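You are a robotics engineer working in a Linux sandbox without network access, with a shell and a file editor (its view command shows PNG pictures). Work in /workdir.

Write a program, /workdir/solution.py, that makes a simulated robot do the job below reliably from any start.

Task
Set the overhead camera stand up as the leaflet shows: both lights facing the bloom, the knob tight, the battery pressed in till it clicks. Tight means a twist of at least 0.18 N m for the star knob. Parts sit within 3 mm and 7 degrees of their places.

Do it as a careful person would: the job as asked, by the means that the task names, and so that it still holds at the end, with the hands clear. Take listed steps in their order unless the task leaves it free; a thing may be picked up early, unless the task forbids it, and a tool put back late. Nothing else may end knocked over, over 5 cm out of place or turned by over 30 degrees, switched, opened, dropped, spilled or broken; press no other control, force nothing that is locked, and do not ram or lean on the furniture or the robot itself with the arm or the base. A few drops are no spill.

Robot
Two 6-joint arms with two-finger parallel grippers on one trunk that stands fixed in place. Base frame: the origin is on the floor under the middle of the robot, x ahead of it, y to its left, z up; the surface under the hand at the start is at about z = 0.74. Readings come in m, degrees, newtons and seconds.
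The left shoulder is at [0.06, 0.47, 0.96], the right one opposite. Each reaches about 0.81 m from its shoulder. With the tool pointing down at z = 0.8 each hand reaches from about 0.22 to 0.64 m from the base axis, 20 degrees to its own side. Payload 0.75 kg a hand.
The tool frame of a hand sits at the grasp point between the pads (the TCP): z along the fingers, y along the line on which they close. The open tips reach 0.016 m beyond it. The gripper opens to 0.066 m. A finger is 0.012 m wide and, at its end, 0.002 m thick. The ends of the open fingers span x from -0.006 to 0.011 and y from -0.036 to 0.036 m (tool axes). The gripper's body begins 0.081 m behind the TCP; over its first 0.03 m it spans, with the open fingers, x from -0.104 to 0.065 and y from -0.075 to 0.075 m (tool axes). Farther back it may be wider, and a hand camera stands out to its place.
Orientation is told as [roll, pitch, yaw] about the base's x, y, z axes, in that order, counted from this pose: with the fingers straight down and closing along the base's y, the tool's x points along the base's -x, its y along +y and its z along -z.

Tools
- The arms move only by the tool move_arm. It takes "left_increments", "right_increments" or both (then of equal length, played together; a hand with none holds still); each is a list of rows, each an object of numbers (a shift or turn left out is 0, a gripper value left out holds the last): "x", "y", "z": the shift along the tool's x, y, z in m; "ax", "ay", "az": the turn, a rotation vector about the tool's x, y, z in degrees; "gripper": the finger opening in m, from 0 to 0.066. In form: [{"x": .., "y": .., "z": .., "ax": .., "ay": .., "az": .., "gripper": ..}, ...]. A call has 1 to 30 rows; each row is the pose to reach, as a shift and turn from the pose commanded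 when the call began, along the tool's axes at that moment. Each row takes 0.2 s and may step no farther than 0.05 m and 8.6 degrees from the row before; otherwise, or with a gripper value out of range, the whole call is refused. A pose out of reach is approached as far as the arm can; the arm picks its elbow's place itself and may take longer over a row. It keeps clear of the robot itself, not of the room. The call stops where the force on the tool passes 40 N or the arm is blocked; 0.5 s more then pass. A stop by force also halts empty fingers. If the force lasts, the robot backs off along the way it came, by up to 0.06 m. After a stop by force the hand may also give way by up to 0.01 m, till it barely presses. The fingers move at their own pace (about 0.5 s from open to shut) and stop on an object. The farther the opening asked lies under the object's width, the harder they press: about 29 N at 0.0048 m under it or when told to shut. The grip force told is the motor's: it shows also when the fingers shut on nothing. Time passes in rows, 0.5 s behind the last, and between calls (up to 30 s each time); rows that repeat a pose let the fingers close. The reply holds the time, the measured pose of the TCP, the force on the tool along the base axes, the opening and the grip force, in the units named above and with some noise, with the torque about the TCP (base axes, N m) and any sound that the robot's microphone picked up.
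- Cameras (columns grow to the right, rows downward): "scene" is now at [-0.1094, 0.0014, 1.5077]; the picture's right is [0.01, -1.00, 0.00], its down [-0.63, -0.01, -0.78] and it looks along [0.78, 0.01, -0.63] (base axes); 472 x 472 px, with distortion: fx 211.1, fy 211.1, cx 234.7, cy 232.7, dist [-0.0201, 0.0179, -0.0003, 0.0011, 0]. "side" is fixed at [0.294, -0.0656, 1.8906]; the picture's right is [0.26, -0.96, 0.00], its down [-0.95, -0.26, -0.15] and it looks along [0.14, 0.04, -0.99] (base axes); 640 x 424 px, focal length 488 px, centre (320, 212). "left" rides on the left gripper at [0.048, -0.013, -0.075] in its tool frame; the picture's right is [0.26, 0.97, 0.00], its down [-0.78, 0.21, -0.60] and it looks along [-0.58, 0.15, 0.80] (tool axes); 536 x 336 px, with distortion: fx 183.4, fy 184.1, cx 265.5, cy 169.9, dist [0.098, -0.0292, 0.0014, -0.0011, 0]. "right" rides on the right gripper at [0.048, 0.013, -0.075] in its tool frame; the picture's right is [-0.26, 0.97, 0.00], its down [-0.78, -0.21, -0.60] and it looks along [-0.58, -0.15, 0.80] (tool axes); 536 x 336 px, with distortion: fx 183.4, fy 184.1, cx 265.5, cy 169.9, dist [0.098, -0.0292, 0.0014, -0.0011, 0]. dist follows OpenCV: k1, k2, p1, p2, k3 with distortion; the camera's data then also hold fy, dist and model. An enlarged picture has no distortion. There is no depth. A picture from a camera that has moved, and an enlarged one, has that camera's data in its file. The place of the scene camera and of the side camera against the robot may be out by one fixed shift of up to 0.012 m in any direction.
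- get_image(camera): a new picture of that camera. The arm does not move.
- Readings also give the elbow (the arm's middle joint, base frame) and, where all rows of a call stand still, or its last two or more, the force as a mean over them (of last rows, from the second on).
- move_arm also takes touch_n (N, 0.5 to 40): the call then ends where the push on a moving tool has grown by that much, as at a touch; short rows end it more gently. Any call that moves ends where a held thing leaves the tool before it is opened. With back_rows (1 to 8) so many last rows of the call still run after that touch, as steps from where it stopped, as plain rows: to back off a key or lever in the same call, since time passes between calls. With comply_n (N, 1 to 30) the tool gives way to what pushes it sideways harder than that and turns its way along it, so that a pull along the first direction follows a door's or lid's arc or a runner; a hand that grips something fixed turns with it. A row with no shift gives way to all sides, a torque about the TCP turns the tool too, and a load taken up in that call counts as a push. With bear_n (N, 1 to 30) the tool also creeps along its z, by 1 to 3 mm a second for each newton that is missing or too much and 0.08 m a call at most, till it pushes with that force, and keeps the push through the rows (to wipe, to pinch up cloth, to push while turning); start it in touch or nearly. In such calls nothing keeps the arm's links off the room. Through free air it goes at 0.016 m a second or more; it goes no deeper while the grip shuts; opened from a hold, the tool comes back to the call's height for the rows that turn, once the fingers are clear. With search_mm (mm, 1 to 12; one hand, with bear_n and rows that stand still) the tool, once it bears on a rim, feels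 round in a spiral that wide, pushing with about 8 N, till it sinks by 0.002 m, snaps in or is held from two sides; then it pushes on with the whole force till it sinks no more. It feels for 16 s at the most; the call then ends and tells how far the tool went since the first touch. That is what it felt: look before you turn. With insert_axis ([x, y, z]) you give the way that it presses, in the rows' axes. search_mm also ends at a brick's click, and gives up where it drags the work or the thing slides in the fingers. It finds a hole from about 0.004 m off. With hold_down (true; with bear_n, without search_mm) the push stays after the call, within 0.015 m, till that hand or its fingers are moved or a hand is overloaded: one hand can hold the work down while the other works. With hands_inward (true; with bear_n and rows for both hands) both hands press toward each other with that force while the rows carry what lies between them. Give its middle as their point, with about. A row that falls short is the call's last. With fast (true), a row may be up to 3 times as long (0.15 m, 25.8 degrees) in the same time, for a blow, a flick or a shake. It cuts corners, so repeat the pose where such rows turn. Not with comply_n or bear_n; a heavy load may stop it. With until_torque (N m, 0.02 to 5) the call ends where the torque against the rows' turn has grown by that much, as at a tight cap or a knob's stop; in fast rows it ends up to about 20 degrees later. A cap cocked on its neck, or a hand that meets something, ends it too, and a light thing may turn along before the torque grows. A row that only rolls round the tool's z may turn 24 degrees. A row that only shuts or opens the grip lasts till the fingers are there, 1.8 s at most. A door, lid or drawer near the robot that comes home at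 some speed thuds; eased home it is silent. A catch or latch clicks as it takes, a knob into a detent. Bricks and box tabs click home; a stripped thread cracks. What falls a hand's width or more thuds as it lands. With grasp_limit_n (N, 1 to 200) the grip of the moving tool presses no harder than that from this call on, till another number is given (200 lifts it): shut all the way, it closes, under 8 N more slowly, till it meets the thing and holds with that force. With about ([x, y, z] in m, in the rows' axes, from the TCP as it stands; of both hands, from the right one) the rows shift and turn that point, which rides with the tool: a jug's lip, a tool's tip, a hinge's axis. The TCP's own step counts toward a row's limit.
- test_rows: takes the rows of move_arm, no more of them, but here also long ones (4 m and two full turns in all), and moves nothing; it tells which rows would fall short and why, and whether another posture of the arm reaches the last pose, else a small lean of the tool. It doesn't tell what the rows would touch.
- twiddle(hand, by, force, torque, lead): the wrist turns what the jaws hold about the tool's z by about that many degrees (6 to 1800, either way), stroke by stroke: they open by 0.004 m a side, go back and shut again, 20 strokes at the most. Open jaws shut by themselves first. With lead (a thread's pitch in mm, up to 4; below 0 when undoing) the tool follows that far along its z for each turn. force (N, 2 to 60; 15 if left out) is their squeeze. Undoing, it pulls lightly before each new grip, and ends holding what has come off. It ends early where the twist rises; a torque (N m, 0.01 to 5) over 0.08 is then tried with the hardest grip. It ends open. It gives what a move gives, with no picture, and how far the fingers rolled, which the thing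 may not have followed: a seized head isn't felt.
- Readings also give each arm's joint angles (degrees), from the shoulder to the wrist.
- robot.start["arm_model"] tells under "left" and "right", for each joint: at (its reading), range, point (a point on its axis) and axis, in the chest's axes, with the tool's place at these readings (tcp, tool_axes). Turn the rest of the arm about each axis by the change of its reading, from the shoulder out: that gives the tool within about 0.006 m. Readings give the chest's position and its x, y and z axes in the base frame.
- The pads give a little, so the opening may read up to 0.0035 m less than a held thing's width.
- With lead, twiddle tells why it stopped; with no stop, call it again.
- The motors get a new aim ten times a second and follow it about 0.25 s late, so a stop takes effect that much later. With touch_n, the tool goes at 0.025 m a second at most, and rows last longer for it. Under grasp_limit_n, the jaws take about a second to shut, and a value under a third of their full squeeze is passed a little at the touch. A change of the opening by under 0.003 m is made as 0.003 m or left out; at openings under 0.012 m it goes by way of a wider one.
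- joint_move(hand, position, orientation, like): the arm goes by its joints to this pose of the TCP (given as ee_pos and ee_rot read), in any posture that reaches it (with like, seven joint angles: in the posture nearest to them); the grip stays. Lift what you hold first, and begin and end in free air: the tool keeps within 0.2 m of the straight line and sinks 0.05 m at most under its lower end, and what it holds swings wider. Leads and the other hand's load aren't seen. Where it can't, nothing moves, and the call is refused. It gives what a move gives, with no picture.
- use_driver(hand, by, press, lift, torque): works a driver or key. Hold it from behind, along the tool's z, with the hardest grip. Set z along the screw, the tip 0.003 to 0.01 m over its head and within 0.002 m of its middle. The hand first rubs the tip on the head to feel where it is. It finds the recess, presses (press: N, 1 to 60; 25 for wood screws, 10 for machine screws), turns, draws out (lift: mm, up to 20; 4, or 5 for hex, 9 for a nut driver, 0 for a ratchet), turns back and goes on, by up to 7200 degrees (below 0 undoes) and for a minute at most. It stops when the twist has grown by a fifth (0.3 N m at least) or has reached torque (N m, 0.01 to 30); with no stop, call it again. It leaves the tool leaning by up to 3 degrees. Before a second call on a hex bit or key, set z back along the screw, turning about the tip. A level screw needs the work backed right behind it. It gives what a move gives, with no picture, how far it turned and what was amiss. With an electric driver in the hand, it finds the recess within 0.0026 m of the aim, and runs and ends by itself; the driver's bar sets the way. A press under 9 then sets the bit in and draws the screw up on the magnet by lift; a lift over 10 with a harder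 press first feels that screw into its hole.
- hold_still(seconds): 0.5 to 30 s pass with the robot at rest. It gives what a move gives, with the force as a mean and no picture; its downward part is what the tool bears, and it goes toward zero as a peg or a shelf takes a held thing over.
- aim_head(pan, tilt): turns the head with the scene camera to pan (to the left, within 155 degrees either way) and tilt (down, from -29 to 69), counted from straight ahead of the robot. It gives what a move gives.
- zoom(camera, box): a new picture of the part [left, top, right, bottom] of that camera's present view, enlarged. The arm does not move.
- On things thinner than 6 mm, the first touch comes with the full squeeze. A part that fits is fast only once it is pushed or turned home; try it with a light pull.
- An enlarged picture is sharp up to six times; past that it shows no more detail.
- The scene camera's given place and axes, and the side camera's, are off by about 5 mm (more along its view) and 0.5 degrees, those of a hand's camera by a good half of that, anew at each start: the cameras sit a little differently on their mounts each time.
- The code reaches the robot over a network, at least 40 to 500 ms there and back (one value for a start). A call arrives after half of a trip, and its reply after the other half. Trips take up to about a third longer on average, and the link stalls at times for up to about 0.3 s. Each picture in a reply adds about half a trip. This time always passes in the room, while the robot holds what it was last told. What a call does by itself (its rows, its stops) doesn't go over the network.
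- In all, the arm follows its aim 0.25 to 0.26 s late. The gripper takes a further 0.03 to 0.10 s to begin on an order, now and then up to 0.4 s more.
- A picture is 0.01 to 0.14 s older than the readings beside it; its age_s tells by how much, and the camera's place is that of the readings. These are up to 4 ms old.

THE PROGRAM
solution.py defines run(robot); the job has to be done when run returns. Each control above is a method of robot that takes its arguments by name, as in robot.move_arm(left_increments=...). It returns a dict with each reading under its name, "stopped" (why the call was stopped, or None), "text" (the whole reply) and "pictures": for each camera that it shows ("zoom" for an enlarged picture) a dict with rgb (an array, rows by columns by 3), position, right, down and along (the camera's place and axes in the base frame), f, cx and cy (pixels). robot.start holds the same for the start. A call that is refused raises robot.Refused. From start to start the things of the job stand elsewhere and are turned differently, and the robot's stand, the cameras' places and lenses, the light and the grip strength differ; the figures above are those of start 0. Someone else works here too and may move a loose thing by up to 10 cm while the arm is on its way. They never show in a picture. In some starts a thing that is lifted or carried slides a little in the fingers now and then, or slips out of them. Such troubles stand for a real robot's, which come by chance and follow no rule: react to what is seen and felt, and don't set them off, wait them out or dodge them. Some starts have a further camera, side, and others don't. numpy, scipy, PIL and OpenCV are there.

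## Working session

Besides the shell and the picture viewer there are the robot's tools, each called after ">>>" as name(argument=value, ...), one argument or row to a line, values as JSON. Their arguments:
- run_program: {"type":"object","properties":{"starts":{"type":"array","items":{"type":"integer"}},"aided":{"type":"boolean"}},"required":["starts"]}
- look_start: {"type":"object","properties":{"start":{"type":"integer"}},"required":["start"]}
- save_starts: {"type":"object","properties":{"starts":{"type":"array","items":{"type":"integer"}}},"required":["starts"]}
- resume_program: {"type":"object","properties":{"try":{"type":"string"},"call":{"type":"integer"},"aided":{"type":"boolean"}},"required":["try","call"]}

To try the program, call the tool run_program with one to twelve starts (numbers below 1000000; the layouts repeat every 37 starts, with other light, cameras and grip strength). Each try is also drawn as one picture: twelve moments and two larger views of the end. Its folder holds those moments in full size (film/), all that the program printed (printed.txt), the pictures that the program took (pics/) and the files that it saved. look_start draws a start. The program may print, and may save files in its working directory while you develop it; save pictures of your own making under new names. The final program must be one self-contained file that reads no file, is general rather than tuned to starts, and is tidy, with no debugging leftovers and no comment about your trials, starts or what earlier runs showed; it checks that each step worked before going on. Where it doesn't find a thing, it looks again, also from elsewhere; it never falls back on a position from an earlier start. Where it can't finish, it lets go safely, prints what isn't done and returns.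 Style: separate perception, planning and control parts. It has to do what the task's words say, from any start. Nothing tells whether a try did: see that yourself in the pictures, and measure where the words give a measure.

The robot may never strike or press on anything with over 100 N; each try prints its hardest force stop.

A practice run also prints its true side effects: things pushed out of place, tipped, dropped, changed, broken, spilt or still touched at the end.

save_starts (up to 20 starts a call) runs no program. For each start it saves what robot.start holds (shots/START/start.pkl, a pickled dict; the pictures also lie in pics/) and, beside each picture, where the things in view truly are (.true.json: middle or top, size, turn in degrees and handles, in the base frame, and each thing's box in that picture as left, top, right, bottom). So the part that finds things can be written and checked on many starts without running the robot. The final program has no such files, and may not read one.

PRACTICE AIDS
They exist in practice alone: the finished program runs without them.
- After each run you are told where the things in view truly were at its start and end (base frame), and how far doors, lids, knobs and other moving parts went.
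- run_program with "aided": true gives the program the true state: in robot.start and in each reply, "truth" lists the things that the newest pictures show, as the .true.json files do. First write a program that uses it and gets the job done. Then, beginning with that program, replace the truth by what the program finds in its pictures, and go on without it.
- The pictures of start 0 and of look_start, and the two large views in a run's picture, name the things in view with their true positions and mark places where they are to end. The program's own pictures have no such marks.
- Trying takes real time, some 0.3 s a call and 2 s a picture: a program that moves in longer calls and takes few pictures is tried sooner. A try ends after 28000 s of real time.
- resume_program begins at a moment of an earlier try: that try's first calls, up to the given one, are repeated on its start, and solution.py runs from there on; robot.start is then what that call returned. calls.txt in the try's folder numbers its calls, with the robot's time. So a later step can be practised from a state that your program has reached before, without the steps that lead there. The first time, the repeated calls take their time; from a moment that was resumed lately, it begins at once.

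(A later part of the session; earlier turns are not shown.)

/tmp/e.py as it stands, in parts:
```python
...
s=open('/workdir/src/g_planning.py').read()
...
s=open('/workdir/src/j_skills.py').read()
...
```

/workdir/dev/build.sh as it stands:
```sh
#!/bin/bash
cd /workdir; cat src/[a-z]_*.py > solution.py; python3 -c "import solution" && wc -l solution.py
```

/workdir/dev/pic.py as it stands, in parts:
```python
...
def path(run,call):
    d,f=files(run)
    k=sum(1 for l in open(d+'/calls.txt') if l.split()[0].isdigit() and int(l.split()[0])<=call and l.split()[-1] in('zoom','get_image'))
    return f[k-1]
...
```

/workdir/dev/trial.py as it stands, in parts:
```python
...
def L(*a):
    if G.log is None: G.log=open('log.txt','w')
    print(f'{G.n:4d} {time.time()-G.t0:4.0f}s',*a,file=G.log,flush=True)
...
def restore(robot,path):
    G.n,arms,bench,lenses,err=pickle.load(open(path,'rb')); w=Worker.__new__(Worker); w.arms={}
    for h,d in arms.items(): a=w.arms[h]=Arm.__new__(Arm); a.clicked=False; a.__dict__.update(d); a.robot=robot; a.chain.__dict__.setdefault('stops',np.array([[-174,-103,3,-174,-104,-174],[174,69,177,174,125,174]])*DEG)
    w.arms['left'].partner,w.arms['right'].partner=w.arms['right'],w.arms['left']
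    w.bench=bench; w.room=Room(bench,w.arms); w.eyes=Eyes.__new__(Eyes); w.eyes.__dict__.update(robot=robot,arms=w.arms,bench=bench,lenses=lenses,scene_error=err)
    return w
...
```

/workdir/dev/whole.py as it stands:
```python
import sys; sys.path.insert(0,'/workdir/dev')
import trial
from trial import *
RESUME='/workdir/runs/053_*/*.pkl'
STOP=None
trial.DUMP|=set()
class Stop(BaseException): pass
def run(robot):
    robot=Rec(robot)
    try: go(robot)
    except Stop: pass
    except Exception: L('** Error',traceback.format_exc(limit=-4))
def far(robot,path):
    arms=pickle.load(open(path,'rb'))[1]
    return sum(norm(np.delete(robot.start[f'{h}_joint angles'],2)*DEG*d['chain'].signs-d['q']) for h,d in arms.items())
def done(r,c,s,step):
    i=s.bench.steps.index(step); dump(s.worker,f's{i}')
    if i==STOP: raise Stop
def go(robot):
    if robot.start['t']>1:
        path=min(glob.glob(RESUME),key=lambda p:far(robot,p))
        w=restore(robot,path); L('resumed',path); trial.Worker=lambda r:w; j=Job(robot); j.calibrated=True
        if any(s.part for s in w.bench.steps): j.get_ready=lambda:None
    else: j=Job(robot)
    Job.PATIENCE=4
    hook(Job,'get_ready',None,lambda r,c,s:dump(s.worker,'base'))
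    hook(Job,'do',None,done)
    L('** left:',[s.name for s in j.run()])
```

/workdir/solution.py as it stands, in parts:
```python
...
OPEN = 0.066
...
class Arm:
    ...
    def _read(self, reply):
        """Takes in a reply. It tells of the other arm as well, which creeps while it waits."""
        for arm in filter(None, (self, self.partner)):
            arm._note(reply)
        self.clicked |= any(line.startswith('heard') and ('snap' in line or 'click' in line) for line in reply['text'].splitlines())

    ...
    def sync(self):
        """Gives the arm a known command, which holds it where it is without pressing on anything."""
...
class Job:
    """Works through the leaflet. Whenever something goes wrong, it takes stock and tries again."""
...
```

```bash
cd /workdir; sed -n '/^ 69[0-9] /,/^ 73[0-9] /p' runs/082_start389/log.txt | cut -c1-200 | head -24; grep "^70[3-9] \|^71[01] " runs/082_start389/moves.txt | cut -c1-150; echo; sed -n '/^ 832 /,/^ 86[0-9] /p' runs/082_start390/log.txt | cut -c1-200 | head -12; echo;  sed -n '/^ 818 /,/^ 86[0-9] /p' runs/082_start392/log.txt | cut -c1-200 | head -16; for s in 390 392; do awk '/\*\* haul.*tilt/{f=1} f&&/ find /{print; f=0}' runs/082_start$s/log.txt | cut -c1-150; done
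```

```text
 691  783s    rock boom [ 1.6  0.7 -0.3 -0.3  0.7 -0.1] 0.0s
 691  783s    refit measure_joint 0.76 | counterweight s0.91 n334 d[ 0.3 -0.2  0.4  0.2 -0.6  0. ] | boom s0.94 n351 d[-0.1 -0.   0.3  0.   0.  -0. ] [err [3.1 1.1 2.3] tilt 1/1]
 691  784s   joint counterweight [-0.3  0.6  0.5] [ 0.4 -0.6  0. ] entry 16 gap 0.0 [err [3.1 1.1 2.3] tilt 1/1]
 691  784s == saved s7
 691  784s == step camera
 699  792s    find camera 1.10 s0.88 moved [-0.9  0.5 -0. ] 0.8s [err [ 2.7  1.8 -0. ] tilt 0/0]
 699  792s  plan camera  right cost 3.0 last True w52 tip [ 0.  0. 24.] tilts 0>1 open 66,66 to [366.8 -32.3 900.1] st 2 chk 2 0.0s
 701  794s    refit watch 1.31 | camera s0.88 n227 d[-0.1  0.   0.6 -0.1 -0.3  0.2] [err [2.6 1.8 0.7] tilt 0/0]
 703  796s    refit watch 1.32 | camera s0.87 n254 d[ 0.1 -0.  -0.   0.2  0.   0. ] [err [2.7 1.8 0.7] tilt 0/0]
 705  797s   hold camera gap 51.5/52 [-0.2  0.2 -1.3  0.2  0.3 -0. ]
 708  799s    refit measure_load 0.92 | camera s0.84 n413 d[ 0.5 -0.1  0.9 -0.  -0.4  0.2] [err [ 2.8  0.8 -0.4] tilt 0/0]
 708  799s  plan camera held right cost 3.0 last True w52 tip [-0.  -0.5 23.1] tilts 0>1 open 0,66 to [366.8 -32.3 900.1] st 2 chk 2 0.0s
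 708  799s ** DROP camera row 7
 709  800s   ! heard: thud, thud
 711  801s ** Setback: imitated slip.
 725  809s survey front 0.258 wall -0.64 base [377.2   4.3] -14 [] came0.3 1s 314MB
 725  809s == step camera
 731  815s    find camera 0.19 s0.30 moved [30.4  5.2 -2.7] 0.8s [err [679.8 347.1 745.3] tilt 91/90]
704 1387.8 move_arm right 6 {} [0.3085, -0.1617, 0.7803] [1.5, 2.1, 2.8] [-0.21, 0.1, 0.05] 0.0659 0.0
705 1389.7 move_arm right 3 {} [0.3084, -0.1622, 0.7792] [2.8, 4.9, 12.1] [-0.3, 0.28, -0.01] 0.0515 32.1
706 1392.3 move_arm right 9 {} [0.3096, -0.1614, 0.8176] [-0.9, -1.0, -5.8] [0.18, -0.21, 0.01] 0.0515 31.4
709 1395.8 move_arm right 9 {} [0.3404, -0.1157, 0.9569] [-4.1, -6.7, -2.8] [0.18, -0.08, -0.04] 0.0634 0.0
710 1396.7 joint_move right 0 {} [0.3404, -0.1155, 0.9571] [3.1, 3.6, 0.9] [-0.07, 0.11, 0.02] 0.0634 0.1
711 1398.4 move_arm right 3 {} [0.3405, -0.1158, 0.956] [2.3, 1.6, -0.7] [0.15, -0.03, 0.01] 0.0 22.7

 832  863s    find battery 1.29 s0.91 moved [-5.4  0.4 -1.8] 0.6s [err [-3.7 -4.4 -1.5] tilt 89/90]
 832  865s  plan battery  right cost 4.9 last True w28 tip [ 0.   1.1 23.9] tilts 44>45 open 42,42 to [391.7 -35.7 928.5] st 2 chk 169 1.0s
 832  867s ** haul battery [ 446.3 -308.4  763.5] up [-0.  1.  0.] right tilt 20 open 66 shift [  -0.  -160.   -16.2] 2.4s
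 832  870s ** haul battery [ 446.3 -308.4  763.5] up [-0.  1.  0.] right tilt 20 open 66 shift [  -0.  -160.   -16.2] 2.3s
 834  873s    refit watch 1.39 REGAIN | battery s0.84 n129 d[ -1.7 -34.9   0.7  -0.7   1.7   1.4] [err [-3.4 -0.4 -0.8] tilt 88/90]
 834  873s ** Setback: the battery is not where it was.
 849  881s survey front 0.298 wall -0.69 base [398.6   3. ] -7 [] batt1.3 1s 405MB
 849  881s == step battery
 855  888s    find battery 1.43 s0.94 moved [ 1.6 -0.3 -3.4] 0.7s [err [-4.7 -4.5 -1.7] tilt 89/90]
 855  889s  plan battery  right cost 5.4 last True w28 tip [ 0.  -1.1 23.9] tilts 44>45 open 42,42 to [391.7 -35.7 928.5] st 2 chk 209 1.2s
 858  893s    refit watch 1.32 | battery s0.94 n123 d[-0.6 -0.3 -1.4  0.8  0.7  0.3] [err [-5.3 -4.9 -1. ] tilt 88/90]
 860  893s    refit watch 1.50 | battery s0.95 n123 d[-0.4  0.1 -0.2  0.2  0.1  0.2] [err [-5.7 -4.7 -1.2] tilt 88/90]

 818  816s    find camera 1.18 s0.93 moved [ 0.4 -0.2 -0.1] 0.9s [err [-6.5 -1.7  0.3] tilt 0/0]
 818  816s  plan camera  right cost 3.0 last True w52 tip [ 0.  0. 24.] tilts 0>0 open 66,66 to [358.2 -54.9 898.4] st 2 chk 2 0.0s
 818  816s ** haul camera [ 417.5 -515.7  763.3] up [0. 0. 1.] right tilt 28 open 66 shift [-103.9  -60.    -0.2] 0.3s
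 818  817s ** haul camera [ 417.5 -515.7  763.3] up [0. 0. 1.] right tilt 28 open 66 shift [-103.9  -60.    -0.2] 0.3s
 820  819s    refit watch 1.18 | camera s0.94 n218 d[ 0.1  0.6  0.5  0.7 -0.2 -0.2] [err [-6.4 -1.1  0.8] tilt 1/0]
 822  820s    refit watch 1.11 | camera s0.97 n134 d[-0.1 -0.1 -0.3 -0.3  0.1  0.1] [err [-6.5 -1.2  0.5] tilt 0/0]
 837  834s    find camera 1.16 s0.91 moved [-0.2 -0.1 -0. ] 0.8s [err [-6.7 -1.3  0.2] tilt 0/0]
 837  834s  plan camera  right cost 3.3 last True w52 tip [ 0.  -0.8 24.1] tilts 7>8 open 66,66 to [358.2 -54.9 898.4] st 2 chk 2 0.0s
 839  836s    refit watch 0.35 FAIL REGAIN | camera s0.43 n178 d[ -7.  -42.6  13.4  10.5  -8.3   2.5] [err [ 0.3 52.7  0.1] tilt 0/0]
 839  836s ** Setback: the camera is not where it was.
 852  842s survey front 0.250 wall -0.74 base [364.7 -16.3] -9 [] came1.4 1s 318MB
 852  843s == step camera
 859  849s    find camera 1.20 s0.92 moved [-1.9 -0.  -0.3] 0.7s [err [-7.8 -1.2  0.4] tilt 0/0]
 859  849s  plan camera  right cost 3.5 last True w36 tip [ 0.  0. 24.] tilts 0>0 open 50,50 to [358.2 -54.9 898.4] st 2 chk 28 0.1s
 861  850s    refit watch 1.14 | camera s0.98 n168 d[-0.2  0.  -0.1 -0.5 -0.1  0.2] [err [-8.  -1.1 -0. ] tilt 1/0]
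 427  452s    find light 1.37 s0.86 moved [ 0.   1.2 -2.6] 1.5s [err [-5.6 -4.4 -1.8] tilt 89/90]
 544  570s    find boom 1.39 s0.92 moved [ -1.3  -3.8 -17.3] 2.7s [err [-0.6 -4.5 -0.8] tilt 1/0]
 611  636s    find knob 1.01 s0.75 moved [-1.8  0.9 -1.5] 0.8s [err [-0.9 -3.5  1.4] tilt 1/0]
 736  774s    find counterweight 1.09 s0.90 moved [ 0.9  0.7 -3.1] 0.6s [err [-0.2 -4.6 -0.9] tilt 90/90]
 855  888s    find battery 1.43 s0.94 moved [ 1.6 -0.3 -3.4] 0.7s [err [-4.7 -4.5 -1.7] tilt 89/90]
 317  368s    find light 1.56 s0.87 moved [ 0.2 -1.4  0.5] 1.2s [err [-7.1 -2.7  0.5] tilt 90/90]
 482  513s    find boom 1.20 s0.92 moved [  1.2  -1.2 -16.3] 1.3s [err [-0.9 -0.2  1. ] tilt 0/0]
 620  640s    find knob 0.99 s0.83 moved [-1.9 -0.9 -0.3] 0.7s [err [-2.1 -0.2  1.4] tilt 0/0]
 753  767s    find counterweight 1.52 s0.92 moved [-0.1 -1.1 -7.4] 0.6s [err [-0.6 -1.1  1.3] tilt 0/0]
 837  834s    find camera 1.16 s0.91 moved [-0.2 -0.1 -0. ] 0.8s [err [-6.7 -1.3  0.2] tilt 0/0]
```

```bash
cd /workdir; cat > dev/res391.py <<'E'
import sys,os; sys.path.insert(0,'/workdir/dev')
exec(open('/workdir/dev/whole.py').read())
def go(robot):
    w=restore(robot,'/workdir/runs/082_start391/s6.pkl')
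    for a in w.arms.values(): a.opening=OPEN; a.grip_limit=200; a._read(robot.start)
    for a in w.arms.values(): a.aim=a.q; a.sync()
    trial.Worker=lambda r:w; j=Job(robot); j.calibrated=True; j.get_ready=j.survey
    L('** left:',[s.name for s in j.run()])
E
cp dev/res391.py solution.py; python3 -c "import solution"
```

```text
(no output)
```

>>> resume_program(
  try="081_start391",
  call=640,
  aided=true,
)

```text
start 391: the program ran to its end; ended at 1705 s after 257 calls; force stops 0; side effects: none; picture: runs/083_start391/film.png
truly, at the start (base frame, m): camera stand base middle [0.566, -0.016, 0.762], turned -64.0 degrees; turntable plinth middle [0.411, 0.22, 0.768], turned -83.0 degrees; sample bloom middle [0.402, 0.305, 0.769], turned -83.0 degrees; mini panel light middle [0.451, -0.317, 0.766], turned 95.0 degrees; mini panel light middle [0.55, -0.524, 0.748], turned 49.0 degrees; square column middle [0.586, 0.276, 0.845], turned -83.0 degrees; boom arm middle [0.49, 0.386, 0.772], turned -83.0 degrees; counterweight middle [0.587, 0.216, 0.768], turned 92.0 degrees; cube camera middle [0.367, -0.268, 0.765], turned -2.0 degrees; microphone middle [0.353, -0.334, 0.75], turned -161.0 degrees; star knob middle [0.462, 0.441, 0.753], turned -160.0 degrees; camera battery middle [0.466, -0.379, 0.765], turned 2.0 degrees; stand parts board middle [0.502, 0.306, 0.764], turned -83.0 degrees; camera gear board middle [0.515, -0.331, 0.753], turned -88.0 degrees
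truly, at the end (base frame, m): camera stand base middle [0.396, 0.0, 0.762], turned -7.0 degrees; turntable plinth middle [0.392, -0.039, 0.76], turned -142.0 degrees; sample bloom middle [0.392, -0.039, 0.781], turned -162.0 degrees; mini panel light middle [0.485, -0.051, 0.799], turned 173.0 degrees; mini panel light middle [0.297, -0.027, 0.799], turned -7.0 degrees; square column middle [0.404, 0.064, 0.837], turned -7.0 degrees; boom arm middle [0.4, 0.035, 0.914], turned -9.0 degrees; counterweight middle [0.413, 0.117, 0.923], turned -88.0 degrees; cube camera middle [0.388, -0.041, 0.919], turned -9.0 degrees; microphone middle [0.396, 0.011, 0.93], turned 161.0 degrees; star knob middle [0.404, 0.062, 0.926], turned -57.0 degrees; camera battery middle [0.388, -0.042, 0.942], turned 172.0 degrees
```

```bash
cd /workdir; grep '\*\*\| plan \| find \|survey\|hold\|watch' runs/083_start391/log.txt | head -24 | cut -c1-190; grep '\*\*' runs/083_start391/log.txt | tail -5 | cut -c1-150; bash dev/build.sh; python3 dev/unused.py; awk 'length>140' solution.py | wc -l; diff -r dev/src_v5 src; ls runs/083_start391/v | head -12
```

```text
 622  404s survey front 0.306 wall -0.74 base [399.9   1.3] -7 [] coun1.2 1s 289MB
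 628  410s    find counterweight 1.19 s0.88 moved [-2.6  0.1  3.7] 0.7s [err [4.5 0.1 1.3] tilt 90/90]
 628  421s  plan counterweight NONE 1734 10.8s
 628  431s  plan counterweight NONE 1734 10.7s
 628  431s ** blockers of counterweight []
 628  432s ** haul counterweight [627.5  13.1 758.3] up [0.7 0.7 0. ] left tilt 52 open 66 shift [ 31.1 115.9  -0.2] 0.6s
 631  440s    refit watch 0.86 | counterweight s0.96 n103 d[-1.   1.1 -0.3 -0.   0.   0.1] [err [3.5 1.2 1. ] tilt 90/90]
 633  441s    refit watch 0.68 | counterweight s0.96 n105 d[-0.5  0.2  0.1  0.1 -0.1  0. ] [err [3.  1.4 1.1] tilt 90/90]
 649  456s    find counterweight 1.28 s0.95 moved [-1.3 -1.5  0. ] 0.6s [err [3.7 0.9 0.9] tilt 90/90]
 649  458s  plan counterweight  left cost 5.4 last True w36 tip [ 0.  -1.4 10.6] tilts 37>68 open 44,50 to [415.1 120.6 933.7] st 2 chk 405 2.2s
 651  460s    refit watch 1.50 | counterweight s0.91 n118 d[-0.8 -0.8  1.  -0.  -0.   0.1] [err [2.9 0.  2.1] tilt 90/90]
 653  461s    refit watch 1.45 | counterweight s0.90 n117 d[-0.2 -0.  -0.2  0.  -0.   0. ] [err [2.7 0.  1.9] tilt 90/90]
 655  462s   hold counterweight gap 35.8/36 [ 0.8  0.3 -0.2  0.2 -0.   0.1]
 658  464s  plan counterweight held left cost 3.8 last True w36 tip [ 0.5 -1.4 10.6] tilts 36>68 open 0,50 to [415.1 120.6 933.7] st 2 chk 4 0.0s
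 696  496s    find microphone 1.03 s0.83 moved [-3.   0.6 -0.2] 0.8s [err [2.  1.3 0.2] tilt 91/91]
 696  497s    find camera 1.09 s0.89 moved [-1.1 -0.9 -2.6] 0.8s [err [3.  1.5 0.3] tilt 8/8]
 696  498s  plan camera  right cost 3.1 last True w52 tip [ 0.  0. 24.] tilts 8>1 open 66,66 to [392.1 -35.9 900.5] st 2 chk 2 0.0s
 698  499s    refit watch 1.07 | camera s0.87 n227 d[ 0.  -0.2  0.9  0.4 -0.2  0.4] [err [3.  1.3 0.3] tilt 8/8]
 700  500s    refit watch 1.05 | camera s0.86 n242 d[ 0.1 -0.1  0.  -0.1  0.2  0.1] [err [3.1 1.2 0.3] tilt 8/8]
 705  502s   hold camera gap 51.4/52 [ 0.  -0.1 -0.6  0.1  0.1 -0.3]
 708  504s  plan camera held right cost 3.1 last True w51 tip [-0.2  0.2 23.2] tilts 8>1 open 0,65 to [392.1 -35.9 900.5] st 2 chk 2 0.0s
 741  535s    find battery 1.47 s0.97 moved [-0.2  0.  -0. ] 0.7s [err [ 2.2  0.4 -1. ] tilt 89/90]
 741  537s  plan battery  right cost 4.8 last True w28 tip [ 0.  -1.1 23.9] tilts 44>45 open 42,42 to [393.1 -38.6 928.9] st 2 chk 173 0.8s
 743  538s    refit watch 1.29 | battery s0.95 n136 d[ 0.1 -0.  -0.8 -1.1  0.1  0.1] [err [ 2.4  0.4 -0.6] tilt 88/90]
 628  432s ** haul counterweight [627.5  13.1 758.3] up [0.7 0.7 0. ] left tilt 52 open 66 shift [ 31.1 115.9  -0.2] 0.6s
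 826  632s ** touch counterweight left tilt 5 0.0s
 851  655s ** inspect light True
 860  663s ** inspect light True
 863  666s ** left: []
3001 solution.py
longest 138 0
['"""What is known of a sort of part. Its z runs up from its foot as it sits in the finished stand."""', '"""The poses on a way that rises a little, runs level, and comes down at the end of a shift."""', 'scatter, so two joints do the aiming, with a run-up from above, and then the shoulder alone does the', '"""Places the column by the loose boom, which shows far better: it runs from its socket through the ']
0
diff -r dev/src_v5/g_planning.py src/g_planning.py
117c117,119
< APPROACH, LIFT = 50 * MM, 25 * MM
---
> APPROACH, LIFT, HOP = 50 * MM, 25 * MM, 6 * MM
> EASY_REACH = 0.56       # how far from its shoulder a hand can come at a part from nearly any side
> LEVEL_TURNS = np.array([rz(way) @ ry(lean) @ DOWNWARD for way in np.arange(36) * np.pi / 18 for lean in np.arange(-15, 16) * 4 * DEG])
310a313,370
> 
> 
> def hauled(pose, shift):
>     """The poses on a way that rises a little, runs level, and comes down at the end of a shift."""
>     level = [moved(pose, share * shift * (1, 1, 0) + HOP * EZ) for share in np.linspace(0, 1, 6)]
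>     return np.array([*level, moved(pose, shift + HOP * EZ), moved(pose, shift)])
> 
> 
> def handier_places(room, part):
>     """Shifts that take a part just over the ground to where it lies nearer or more in the open, each with what it gains."""
>     bench, skin = room.bench, apply(part.pose, part.shape.outline)
>     taken, obstacles = cKDTree(bench.clutter([part])), room.fixtures() + bench.bodies([part])
> 
>     def merit(shift):
>         reach = min(norm((part.middle + shift - arm.chain.shoulder)[:2]) for arm in room.arms.values())
>         return np.minimum(taken.query((skin + shift)[:, :2])[0], 0.03).mean() - max(reach - EASY_REACH, 0)
> 
>     for length, turn in itertools.product((0.025, 0.05, 0.08, 0.12, 0.16), np.arange(24) * np.pi / 12):
>         shift = length * rz(turn)[:, 0]
>         gain, grounds = merit(shift) - merit(0), [bench.ground(skin + shift, margin) for margin in (-5 * MM, 5 * MM)]
>         if gain > 5 * MM and np.ptp(grounds) == 0 and bench.inside(part.middle + shift) > 0.05:
>             shift[2] = grounds[0][0] - skin[:, 2].min()
>             if all(clearance([(part.shape, pose)], obstacles) > 2 * MM for pose in hauled(part.pose, shift)[:-1]):
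>                 yield shift, gain
> 
> 
> def plan_haul(room, part):
>     """For a part that cannot be gripped squarely where it lies: an arm, its tool's pose and opening with the fingers on either
>     side of the part, squarely or not, and a shift to a handier place. None if there is no such way."""
>     kind, obstacles = part.kind, room.fixtures() + room.bench.bodies([part])
>     spot = apply(part.pose, np.array(kind.pinches[0].point) * MM)
>     tools = np.vstack([frames(LEVEL_TURNS, spot - LEVEL_TURNS @ (FINGERTIP - depth * EZ)) for depth in (5 * MM, 0)])
>     faces = np.vstack([(part.pose @ kind.twins(24))[:, :3, :3] @ pinch.axis for pinch in kind.pinches])
>     costs = 4 * (1 - np.abs(tools[:, :3, 1] @ faces.T).max(1)) + 0.5 * (np.arange(len(tools)) >= len(LEVEL_TURNS))
> 
>     def strain(arm, poses):
>         angles = arm.chain.solve_all(poses, 2 * DEG)
>         return arm.chain.strain(angles) + 3 * ~arm.chain.allows(angles)
> 
>     def free(arm, poses, opening, more=()):
>         angles = arm.chain.solve_all(np.array(poses), 2 * DEG)
>         return (np.ptp(angles, axis=0).max() < 50 * DEG
>                 and all(clearance(arm.chain.bodies(q, opening), [*obstacles, *more]) > 2 * MM for q in angles))
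> 
>     @functools.cache
>     def opening_for(arm, i):
>         poses = [backed(tools[i], distance) for distance in (0, 0.02, APPROACH)]
>         return next((opening for opening in (OPEN, 0.05, 0.035) if free(arm, poses, opening, [(part.shape, part.pose)])), None)
> 
>     choices = []
>     for (shift, gain), arm in itertools.product(handier_places(room, part), room.arms.values()):
>         totals = costs + (strain(arm, tools) + strain(arm, moved(tools, shift))) / 2 - 40 * gain
>         choices += [(totals[i], arm, i, shift) for i in np.flatnonzero(np.isfinite(totals))]
>     for _, arm, i, shift in sorted(choices, key=lambda choice: choice[0]):
>         way, opening = hauled(tools[i], shift), opening_for(arm, i)
>         if opening and free(arm, [backed(way[-1], 0.02), *way[::-1]], opening):
>             return arm, tools[i], opening, shift
>     return None
diff -r dev/src_v5/j_skills.py src/j_skills.py
176a177,186
>     def haul(self, part, arm, tool, opening, shift):
>         """Pinches a part lightly however it lies, and takes it along just over the ground."""
>         self.approach(arm, part, inv(part.pose) @ tool, opening)
>         arm.grip(0, 12)
>         if arm.gap > 3 * MM:
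>             for pose in hauled(arm.pose, shift)[[0, -3, -1]]:
>                 arm.straight(pose, pace=4 * MM, learn=False)
>             part.pose = moved(part.pose, shift)
>         self.let_go(arm, opening)
> 
diff -r dev/src_v5/k_job.py src/k_job.py
143c143
<         """Picks a part up, after setting aside what is in its way or drawing the part itself into the open."""
---
>         """Picks a part up, after setting aside what is in its way or drawing the part itself nearer or into the open."""
156a157,158
>             elif haul := plan_haul(self.room, part):
>                 self.worker.haul(part, *haul)
0622_survey.jpg
0628_find_counterweight.jpg
0631_counterweight.jpg
0633_counterweight.jpg
0649_find_counterweight.jpg
0651_counterweight.jpg
0653_counterweight.jpg
0658_counterweight.jpg
0667_counterweight.jpg
0671_counterweight.jpg
0678_counterweight.jpg
0685_counterweight.jpg
```

```bash
cd /workdir && bash dev/build.sh && cp solution.py dev/final_v6.py && wc -l solution.py && python3 -c "import ast;ast.parse(open('solution.py').read())" && python3 dev/unused.py; grep -n "truth\|open(" solution.py | head
```

```text
3001 solution.py
3001 solution.py
longest 138 0
['"""What is known of a sort of part. Its z runs up from its foot as it sits in the finished stand."""', '"""The poses on a way that rises a little, runs level, and comes down at the end of a shift."""', 'scatter, so two joints do the aiming, with a run-up from above, and then the shoulder alone does the', '"""Places the column by the loose boom, which shows far better: it runs from its socket through the ']
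```

>>> run_program(
  starts=[393,394,395,396,397,398,399,400],
)

```text
start 393: the program ran to its end; ended at 1833 s after 893 calls; force stops 0; side effects: none; picture: runs/084_start393/film.png
truly, at the start (base frame, m): camera stand base middle [0.474, -0.018, 0.762], turned 15.0 degrees; turntable plinth middle [0.305, 0.215, 0.768], turned -90.0 degrees; sample bloom middle [0.305, 0.3, 0.769], turned -90.0 degrees; mini panel light middle [0.412, -0.489, 0.756], turned 90.0 degrees; mini panel light middle [0.563, -0.443, 0.748], turned -102.0 degrees; square column middle [0.485, 0.25, 0.845], turned -90.0 degrees; boom arm middle [0.464, 0.415, 0.771], turned -1.0 degrees; counterweight middle [0.406, 0.205, 0.768], turned -122.0 degrees; cube camera middle [0.334, -0.285, 0.767], turned -90.0 degrees; microphone middle [0.262, -0.509, 0.75], turned 178.0 degrees; star knob middle [0.318, 0.433, 0.755], turned -177.0 degrees; camera battery middle [0.406, -0.403, 0.765], turned 72.0 degrees; camera gear board middle [0.4, -0.339, 0.753], turned -90.0 degrees; stand parts board middle [0.405, 0.29, 0.764], turned -90.0 degrees; camera stand leaflet middle [0.754, -0.333, 0.873], turned -96.0 degrees
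truly, at the end (base frame, m): camera stand base middle [0.36, -0.009, 0.762], turned -18.0 degrees; turntable plinth middle [0.347, -0.046, 0.76], turned 177.0 degrees; sample bloom middle [0.347, -0.046, 0.781], turned -1.0 degrees; mini panel light middle [0.437, -0.077, 0.799], turned 162.0 degrees; mini panel light middle [0.257, -0.017, 0.799], turned -18.0 degrees; square column middle [0.38, 0.052, 0.837], turned -108.0 degrees; boom arm middle [0.37, 0.026, 0.914], turned -19.0 degrees; counterweight middle [0.397, 0.105, 0.923], turned -116.0 degrees; cube camera middle [0.344, -0.048, 0.92], turned -19.0 degrees; microphone middle [0.362, 0.002, 0.93], turned 48.0 degrees; star knob middle [0.379, 0.051, 0.925], turned -130.0 degrees; camera battery middle [0.344, -0.048, 0.942], turned 162.0 degrees
The stand is set up.

start 394: the program ran to its end; ended at 1561 s after 906 calls; force stops 0; side effects: none; picture: runs/084_start394/film.png
truly, at the start (base frame, m): camera stand base middle [0.471, 0.0, 0.762], turned 53.0 degrees; turntable plinth middle [0.305, 0.265, 0.768], turned -90.0 degrees; sample bloom middle [0.305, 0.35, 0.769], turned -90.0 degrees; mini panel light middle [0.289, -0.564, 0.787], turned 166.0 degrees; mini panel light middle [0.481, -0.466, 0.748], turned 6.0 degrees; square column middle [0.485, 0.3, 0.845], turned -90.0 degrees; boom arm middle [0.329, 0.458, 0.772], turned -64.0 degrees; counterweight middle [0.39, 0.311, 0.768], turned 137.0 degrees; cube camera middle [0.376, -0.47, 0.763], turned 92.0 degrees; microphone middle [0.33, -0.37, 0.777], turned -90.0 degrees; star knob middle [0.542, 0.253, 0.771], turned -80.0 degrees; camera battery middle [0.46, -0.334, 0.765], turned -3.0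 degrees; camera gear board middle [0.405, -0.3, 0.753], turned -90.0 degrees; stand parts board middle [0.405, 0.34, 0.764], turned -90.0 degrees; camera stand leaflet middle [0.775, -0.216, 0.873], turned -89.0 degrees
truly, at the end (base frame, m): camera stand base middle [0.36, 0.012, 0.762], turned -26.0 degrees; turntable plinth middle [0.342, -0.023, 0.76], turned 148.0 degrees; sample bloom middle [0.342, -0.023, 0.781], turned -27.0 degrees; mini panel light middle [0.257, 0.019, 0.799], turned -27.0 degrees; mini panel light middle [0.427, -0.066, 0.799], turned 154.0 degrees; square column middle [0.388, 0.07, 0.837], turned -117.0 degrees; boom arm middle [0.375, 0.044, 0.914], turned -28.0 degrees; counterweight middle [0.414, 0.118, 0.923], turned 116.0 degrees; cube camera middle [0.34, -0.025, 0.919], turned 153.0 degrees; microphone middle [0.364, 0.022, 0.93], turned -162.0 degrees; star knob middle [0.388, 0.068, 0.926], turned 42.0 degrees; camera battery middle [0.34, -0.026, 0.942], turned 154.0 degrees
The stand is set up.

start 395: the program ran to its end; ended at 2007 s after 1005 calls; force stops 0; side effects: none; picture: runs/084_start395/film.png
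truly, at the start (base frame, m): camera stand base middle [0.515, 0.086, 0.762], turned -169.0 degrees; turntable plinth middle [0.36, 0.366, 0.768], turned -88.0 degrees; sample bloom middle [0.357, 0.451, 0.769], turned -88.0 degrees; mini panel light middle [0.389, -0.413, 0.748], turned -175.0 degrees; mini panel light middle [0.525, -0.542, 0.751], turned 173.0 degrees; square column middle [0.539, 0.406, 0.845], turned -88.0 degrees; boom arm middle [0.409, 0.579, 0.768], turned -114.0 degrees; counterweight middle [0.626, 0.367, 0.757], turned 91.0 degrees; cube camera middle [0.309, -0.334, 0.765], turned 47.0 degrees; microphone middle [0.396, -0.389, 0.753], turned -57.0 degrees; star knob middle [0.455, 0.463, 0.771], turned -55.0 degrees; camera battery middle [0.48, -0.249, 0.765], turned -140.0 degrees; camera gear board middle [0.455, -0.25, 0.753], turned -90.0 degrees; stand parts board middle [0.457, 0.444, 0.764], turned -88.0 degrees
truly, at the end (base frame, m): camera stand base middle [0.369, -0.01, 0.762], turned -5.0 degrees; turntable plinth middle [0.366, -0.05, 0.76], turned -33.0 degrees; sample bloom middle [0.366, -0.05, 0.781], turned 80.0 degrees; mini panel light middle [0.271, -0.042, 0.799], turned -5.0 degrees; mini panel light middle [0.46, -0.059, 0.799], turned 175.0 degrees; square column middle [0.375, 0.054, 0.837], turned -5.0 degrees; boom arm middle [0.372, 0.026, 0.914], turned -5.0 degrees; counterweight middle [0.38, 0.109, 0.922], turned 63.0 degrees; cube camera middle [0.366, -0.052, 0.92], turned 175.0 degrees; microphone middle [0.37, 0.001, 0.931], turned 0.0 degrees; star knob middle [0.375, 0.053, 0.925], turned 5.0 degrees; camera battery middle [0.366, -0.052, 0.943], turned 175.0 degrees
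The stand is set up.

start 396: the program ran to its end; ended at 2135 s after 1046 calls; force stops 0; side effects: none; picture: runs/084_start396/film.png
truly, at the start (base frame, m): camera stand base middle [0.497, -0.082, 0.762], turned -167.0 degrees; turntable plinth middle [0.359, 0.22, 0.768], turned -89.0 degrees; sample bloom middle [0.357, 0.305, 0.769], turned -89.0 degrees; mini panel light middle [0.566, -0.283, 0.791], turned -90.0 degrees; mini panel light middle [0.445, -0.458, 0.766], turned 94.0 degrees; square column middle [0.538, 0.259, 0.845], turned -89.0 degrees; boom arm middle [0.436, 0.426, 0.77], turned 71.0 degrees; counterweight middle [0.425, 0.201, 0.768], turned 2.0 degrees; cube camera middle [0.351, -0.311, 0.765], turned 35.0 degrees; microphone middle [0.311, -0.505, 0.75], turned 121.0 degrees; star knob middle [0.432, 0.252, 0.771], turned 174.0 degrees; camera battery middle [0.609, -0.395, 0.765], turned 73.0 degrees; camera gear board middle [0.497, -0.344, 0.753], turned -90.0 degrees; blue linen napkin middle [0.627, -0.61, 0.76], its own corners [[0.614, -0.612, 0.741], [0.555, -0.666, 0.741], [0.644, -0.642, 0.787], [0.743, -0.587, 0.741]], 16% lying open; camera stand leaflet middle [0.8, -0.264, 0.873], turned -90.0 degrees; stand parts board middle [0.457, 0.297, 0.764], turned -89.0 degrees
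truly, at the end (base frame, m): camera stand base middle [0.369, -0.004, 0.762], turned -15.0 degrees; turntable plinth middle [0.359, -0.043, 0.76], turned -128.0 degrees; sample bloom middle [0.359, -0.043, 0.781], turned -166.0 degrees; mini panel light middle [0.449, -0.068, 0.799], turned 165.0 degrees; mini panel light middle [0.267, -0.019, 0.799], turned -16.0 degrees; square column middle [0.386, 0.058, 0.837], turned -17.0 degrees; boom arm middle [0.377, 0.032, 0.914], turned -18.0 degrees; counterweight middle [0.403, 0.111, 0.922], turned -71.0 degrees; cube camera middle [0.353, -0.042, 0.92], turned -18.0 degrees; microphone middle [0.369, 0.008, 0.931], turned 64.0 degrees; star knob middle [0.385, 0.058, 0.925], turned -128.0 degrees; camera battery middle [0.353, -0.042, 0.943], turned 162.0 degrees
Setback: the right arm finds no free way.
Setback: the left arm stopped in row 10 (left hand): the held thing left the tool; the commanded pose is now the measured one.
The stand is set up.

start 397: the program ran to its end; ended at 1941 s after 923 calls; force stops 0; side effects: none; picture: runs/084_start397/film.png
truly, at the start (base frame, m): camera stand base middle [0.509, -0.011, 0.762], turned -76.0 degrees; turntable plinth middle [0.362, 0.273, 0.768], turned -86.0 degrees; sample bloom middle [0.357, 0.358, 0.769], turned -86.0 degrees; mini panel light middle [0.513, -0.471, 0.748], turned -57.0 degrees; mini panel light middle [0.406, -0.468, 0.748], turned 18.0 degrees; square column middle [0.539, 0.319, 0.845], turned -86.0 degrees; boom arm middle [0.449, 0.434, 0.772], turned -86.0 degrees; counterweight middle [0.62, 0.31, 0.757], turned -86.0 degrees; cube camera middle [0.281, -0.353, 0.758], turned 93.0 degrees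; microphone middle [0.402, -0.434, 0.75], turned -82.0 degrees; star knob middle [0.454, 0.378, 0.771], turned 19.0 degrees; camera battery middle [0.472, -0.27, 0.765], turned 100.0 degrees; camera gear board middle [0.465, -0.291, 0.753], turned -89.0 degrees; camera stand leaflet middle [0.768, -0.258, 0.873], turned -83.0 degrees; blue linen napkin middle [0.627, -0.56, 0.76], its own corners [[0.614, -0.562, 0.741], [0.555, -0.616, 0.741], [0.644, -0.592, 0.787], [0.743, -0.537, 0.741]], 16% lying open; stand parts board middle [0.457, 0.354, 0.764], turned -86.0 degrees
truly, at the end (base frame, m): camera stand base middle [0.369, -0.011, 0.762], turned -8.0 degrees; turntable plinth middle [0.363, -0.05, 0.76], turned -44.0 degrees; sample bloom middle [0.363, -0.05, 0.781], turned 102.0 degrees; mini panel light middle [0.457, -0.064, 0.799], turned 172.0 degrees; mini panel light middle [0.269, -0.038, 0.799], turned -7.0 degrees; square column middle [0.377, 0.053, 0.837], turned -98.0 degrees; boom arm middle [0.373, 0.025, 0.914], turned -8.0 degrees; counterweight middle [0.385, 0.108, 0.922], turned -60.0 degrees; cube camera middle [0.362, -0.052, 0.92], turned -8.0 degrees; microphone middle [0.369, 0.0, 0.931], turned 168.0 degrees; star knob middle [0.377, 0.052, 0.925], turned 62.0 degrees; camera battery middle [0.362, -0.052, 0.943], turned 172.0 degrees
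Setback: the left arm finds no free way.
The stand is set up.

start 398: the program ran to its end; ended at 1689 s after 892 calls; force stops 0; side effects: none; picture: runs/084_start398/film.png
truly, at the start (base frame, m): camera stand base middle [0.478, 0.019, 0.762], turned -177.0 degrees; turntable plinth middle [0.305, 0.265, 0.768], turned -90.0 degrees; sample bloom middle [0.305, 0.35, 0.769], turned -90.0 degrees; mini panel light middle [0.501, -0.362, 0.766], turned -92.0 degrees; mini panel light middle [0.313, -0.459, 0.748], turned -153.0 degrees; square column middle [0.485, 0.3, 0.845], turned -90.0 degrees; boom arm middle [0.377, 0.457, 0.772], turned -88.0 degrees; counterweight middle [0.543, 0.365, 0.768], turned -101.0 degrees; cube camera middle [0.407, -0.455, 0.763], turned -105.0 degrees; microphone middle [0.276, -0.193, 0.75], turned 19.0 degrees; star knob middle [0.385, 0.345, 0.771], turned -90.0 degrees; camera battery middle [0.45, -0.342, 0.765], turned -66.0 degrees; stand parts board middle [0.405, 0.34, 0.764], turned -90.0 degrees; camera gear board middle [0.445, -0.257, 0.753], turned -91.0 degrees; camera stand leaflet middle [0.752, -0.233, 0.873], turned -99.0 degrees
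truly, at the end (base frame, m): camera stand base middle [0.354, 0.027, 0.762], turned -22.0 degrees; turntable plinth middle [0.339, -0.009, 0.76], turned 172.0 degrees; sample bloom middle [0.338, -0.009, 0.781], turned -45.0 degrees; mini panel light middle [0.426, -0.046, 0.799], turned 158.0 degrees; mini panel light middle [0.25, 0.026, 0.799], turned -21.0 degrees; square column middle [0.377, 0.087, 0.837], turned -112.0 degrees; boom arm middle [0.367, 0.061, 0.914], turned -22.0 degrees; counterweight middle [0.399, 0.138, 0.923], turned -134.0 degrees; cube camera middle [0.338, -0.011, 0.92], turned -23.0 degrees; microphone middle [0.357, 0.038, 0.93], turned 90.0 degrees; star knob middle [0.377, 0.086, 0.925], turned -12.0 degrees; camera battery middle [0.338, -0.011, 0.942], turned 157.0 degrees
The stand is set up.

start 399: the program ran to its end; ended at 1908 s after 888 calls; force stops 0; side effects: none; picture: runs/084_start399/film.png
truly, at the start (base frame, m): camera stand base middle [0.464, -0.067, 0.762], turned 18.0 degrees; turntable plinth middle [0.305, 0.165, 0.768], turned -90.0 degrees; sample bloom middle [0.305, 0.25, 0.769], turned -90.0 degrees; mini panel light middle [0.475, -0.34, 0.791], turned -90.0 degrees; mini panel light middle [0.508, -0.624, 0.763], turned 142.0 degrees; square column middle [0.485, 0.2, 0.845], turned -90.0 degrees; boom arm middle [0.403, 0.32, 0.772], turned -90.0 degrees; counterweight middle [0.358, 0.389, 0.75], turned -152.0 degrees; cube camera middle [0.34, -0.345, 0.767], turned -90.0 degrees; microphone middle [0.411, -0.556, 0.751], turned -46.0 degrees; star knob middle [0.541, 0.164, 0.771], turned -174.0 degrees; camera battery middle [0.308, -0.566, 0.747], turned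 1.0 degrees; camera gear board middle [0.405, -0.4, 0.753], turned -90.0 degrees; stand parts board middle [0.405, 0.24, 0.764], turned -90.0 degrees; camera stand leaflet middle [0.761, -0.328, 0.873], turned -99.0 degrees; blue linen napkin middle [0.577, -0.66, 0.76], its own corners [[0.561, -0.663, 0.741], [0.506, -0.72, 0.741], [0.592, -0.692, 0.786], [0.693, -0.637, 0.741]], 16% lying open
truly, at the end (base frame, m): camera stand base middle [0.343, -0.023, 0.762], turned -3.0 degrees; turntable plinth middle [0.341, -0.062, 0.76], turned -161.0 degrees; sample bloom middle [0.341, -0.062, 0.781], turned 24.0 degrees; mini panel light middle [0.436, -0.068, 0.799], turned 177.0 degrees; mini panel light middle [0.246, -0.058, 0.799], turned -2.0 degrees; square column middle [0.346, 0.042, 0.837], turned -93.0 degrees; boom arm middle [0.345, 0.014, 0.914], turned -3.0 degrees; counterweight middle [0.349, 0.097, 0.922], turned -115.0 degrees; cube camera middle [0.34, -0.063, 0.92], turned -3.0 degrees; microphone middle [0.343, -0.011, 0.931], turned 73.0 degrees; star knob middle [0.346, 0.041, 0.925], turned -103.0 degrees; camera battery middle [0.34, -0.063, 0.943], turned 177.0 degrees
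The stand is set up.

start 400: the program ran to its end; ended at 1766 s after 879 calls; force stops 0; side effects: none; picture: runs/084_start400/film.png
truly, at the start (base frame, m): camera stand base middle [0.533, 0.015, 0.762], turned -11.0 degrees; turntable plinth middle [0.361, 0.401, 0.768], turned 89.0 degrees; sample bloom middle [0.396, 0.335, 0.769], turned -74.0 degrees; mini panel light middle [0.587, -0.233, 0.791], turned -90.0 degrees; mini panel light middle [0.387, -0.46, 0.748], turned 156.0 degrees; square column middle [0.582, 0.337, 0.845], turned -74.0 degrees; boom arm middle [0.462, 0.45, 0.772], turned 33.0 degrees; counterweight middle [0.523, 0.247, 0.768], turned 40.0 degrees; cube camera middle [0.452, -0.238, 0.767], turned -90.0 degrees; microphone middle [0.521, -0.459, 0.75], turned -147.0 degrees; star knob middle [0.627, 0.466, 0.755], turned 121.0 degrees; camera battery middle [0.341, -0.265, 0.747], turned -95.0 degrees; camera gear board middle [0.517, -0.293, 0.753], turned -90.0 degrees; stand parts board middle [0.494, 0.353, 0.764], turned -74.0 degrees
truly, at the end (base frame, m): camera stand base middle [0.39, -0.011, 0.761], turned -1.0 degrees; turntable plinth middle [0.389, -0.051, 0.759], turned -102.0 degrees; sample bloom middle [0.389, -0.05, 0.78], turned -47.0 degrees; mini panel light middle [0.483, -0.053, 0.799], turned 179.0 degrees; mini panel light middle [0.293, -0.048, 0.797], turned -1.0 degrees; square column middle [0.39, 0.054, 0.836], turned -91.0 degrees; boom arm middle [0.388, 0.026, 0.913], turned -2.0 degrees; counterweight middle [0.391, 0.11, 0.921], turned 22.0 degrees; cube camera middle [0.384, -0.052, 0.919], turned -2.0 degrees; microphone middle [0.387, 0.001, 0.93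], turned 63.0 degrees; star knob middle [0.389, 0.053, 0.924], turned 59.0 degrees; camera battery middle [0.384, -0.052, 0.942], turned -1.0 degrees
The stand is set up.
```

```bash
cd /workdir && cat /tmp/fin/u.py && cat dev/ends.py && python3 dev/ends.py 84
```

```text
import numpy as np
D={
340:"391 29 762 -32;369 -5 760 -125;369 -5 781 -46;451 -55 799 148;290 44 799 -31;425 83 837 57;410 60 914 -33;456 131 922 -150;368 -6 920 -33;396 39 931 169;425 83 925 -24;368 -6 943 147",
341:"357 -14 762 -11;349 -54 760 -135;349 -54 781 -132;441 -72 799 169;256 -34 799 -11;369 49 837 -102;363 22 914 -12;381 105 922 -39;347 -53 921 168;357 -2 931 102;369 49 925 178;347 -53 943 169",
342:"364 30 762 -25;347 -6 760 -28;347 -6 781 -20;434 -47 799 155;262 34 799 -25;392 88 837 -115;380 64 914 -26;416 139 922 -56;345 -6 920 -26;369 41 931 -54;392 88 925 102;345 -6 943 155",
343:"368 -5 762 -8;362 -45 760 -28;362 -45 781 -9;456 -58 799 172;268 -32 799 -8;377 58 837 -8;372 30 914 -9;385 113 923 -56;360 -46 919 172;368 5 930 70;376 57 925 121;360 -47 942 172",
344:"353 -16 762 -7;348 -55 760 18;348 -55 781 -10;443 -67 799 173;254 -45 799 -6;361 48 837 -97;357 20 914 -8;368 103 923 -104;346 -57 920 -8;353 -5 931 -162;361 47 925 -57;346 -58 942 173",
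345:"381 -10 762 -10;374 -49 760 -166;374 -49 781 8;468 -66 799 170;280 -34 799 -9;391 53 837 -10;386 26 914 -10;401 108 922 58;373 -51 920 -10;383 2 931 70;391 53 925 179;373 -51 943 170",
346:"378 -10 761 -2;377 -51 759 -157;376 -51 780 161;471 -54 799 178;281 -47 797 -3;380 55 836 -93;377 27 913 -3;381 111 921 108;374 -51 919 -3;375 2 930 64;378 54 924 -172;374 -51 942 177",
347:"391 -4 761 -4;388 -44 759 -55;388 -44 780 157;483 -51 799 176;293 -37 797 -5;395 60 836 -5;393 33 913 -5;400 115 921 -27;386 -45 919 175;390 8 930 43;395 60 924 71;386 -45 942 175",
348:"350 2 762 -7;345 -38 760 124;344 -37 781 -13;439 -49 799 173;251 -27 799 -7;357 66 837 -97;353 39 914 -8;364 121 922 -120;343 -39 920 -7;349 14 931 23;357 66 925 -58;343 -39 943 173",
349:"378 0 762 -8;373 -40 760 -2;373 -40 781 -28;468 -52 799 172;279 -27 799 -8;387 63 837 -98;383 36 914 -8;394 119 922 -131;372 -42 920 172;380 12 931 75;387 63 925 61;372 -42 942 172",
350:"391 3 761 -5;388 -36 759 -78;387 -36 780 -61;482 -44 799 176;293 -29 797 -5;395 68 836 -95;391 40 913 -6;400 123 921 74;383 -37 919 -7;388 15 930 57;394 67 924 4;382 -37 942 173",
351:"355 -12 762 -18;343 -50 760 160;342 -50 781 5;433 -80 799 162;252 -21 799 -18;375 49 837 -18;366 23 914 -19;393 102 922 -98;342 -50 920 -19;359 -1 931 -144;375 49 925 50;342 -50 943 160",
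352:"370 -12 762 -3;368 -51 760 -33;368 -51 781 -19;463 -57 799 177;273 -47 799 -3;373 52 837 -3;371 24 914 -5;379 107 923 155;363 -54 920 174;369 -1 930 60;373 51 925 -8;363 -54 942 175",
353:"391 1 761 -1;390 -40 759 -76;390 -40 780 -106;485 -41 799 178;294 -37 797 -2;391 65 836 -92;389 37 913 -3;394 121 921 22;384 -40 919 -3;387 12 930 62;390 65 924 8;383 -40 942 177",
354:"383 -15 761 1;383 -56 759 -152;383 -55 780 -176;478 -54 799 -179;288 -56 797 1;381 49 836 -89;380 21 913 0;381 105 921 64;379 -57 919 -1;380 -4 929 167;380 48 924 -49;379 -57 942 179",
355:"365 -16 762 -8;360 -56 760 -163;360 -56 781 145;454 -68 799 172;265 -43 799 -8;373 48 837 -8;369 20 914 -8;381 103 923 -119;359 -56 920 -8;365 -4 930 89;373 47 925 -175;359 -56 942 -9"}
N='base plinth bloom lightF lightN column boom weight camera mic knob battery'.split()
P=dict(plinth='base',bloom='plinth',lightF='base',lightN='base',column='base',boom='column',weight='boom',camera='boom',mic='boom',knob='column',battery='camera')
NOM=dict(base=(0,0,0),plinth=(0,-40,-2),bloom=(0,-40,19),lightF=(95,-40,37),lightN=(-95,-40,37),column=(0,65,75),boom=(0,37.5,152),weight=(0,121,160),camera=(0,-40,159),mic=(0,13,169),knob=(0,65,163),battery=(0,-40,182))
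def rot(a): a=np.radians(a); return np.array([[np.cos(a),np.sin(a),0],[-np.sin(a),np.cos(a),0],[0,0,1]])
for s,t in D.items():
    v=dict(zip(N,[np.array(x.split(),float) for x in t.split(';')])); R={};B={};Y={}
    for n,p in P.items():
        ref=v['boom'][3] if p in('boom','camera') else v['base'][3]
        R[n]=np.linalg.norm(rot(ref)@(v[n][:3]-v[p][:3])-np.subtract(NOM[n],NOM[p]))
        B[n]=np.linalg.norm(rot(v['base'][3])@(v[n][:3]-v['base'][:3])-NOM[n])
        if n in('lightF','lightN','column','boom','camera','battery'): Y[n]=abs((v[n][3]-v['base'][3]+45)%90-45)
    face=[(v[n][3]-v['base'][3]-a+180)%360-180 for n,a in(('lightF',180),('lightN',0))]
    f=lambda d:'%s %.1f'%max(d.items(),key=lambda e:e[1])
    print(s,'| on its carrier:',f(R),'| from base:',f(B),'| yaw:',f(Y),'| lights',face,'| battery',v['battery'][2]-v['camera'][2],'| base z',v['base'][2])
import sys,glob,os,json,cv2,numpy as np
rows=[]
for run in sys.argv[1:]:
  for d in sorted(glob.glob(f'/workdir/runs/{int(run):03d}_start*')):
    fs=sorted(glob.glob(d+'/pics/*_zoom.png'),key=lambda f:int(os.path.basename(f).split('_')[0]))
    sc=[f for f in fs[-30:] if cv2.imread(f).shape[0]==cv2.imread(f).shape[1]]
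    ims=[cv2.resize(cv2.imread(f),(400,400)) for f in (sc[-5],)]
    im=np.hstack(ims); im=(255*(im/255.)**0.7).astype('u1'); cv2.putText(im,d.split('_')[-1],(4,18),0,0.6,(0,255,255),2); rows.append(im)
while len(rows)%4: rows.append(0*rows[0])
cv2.imwrite('/tmp/a.png',np.vstack([np.hstack(rows[i:i+4]) for i in range(0,len(rows),4)]))
```

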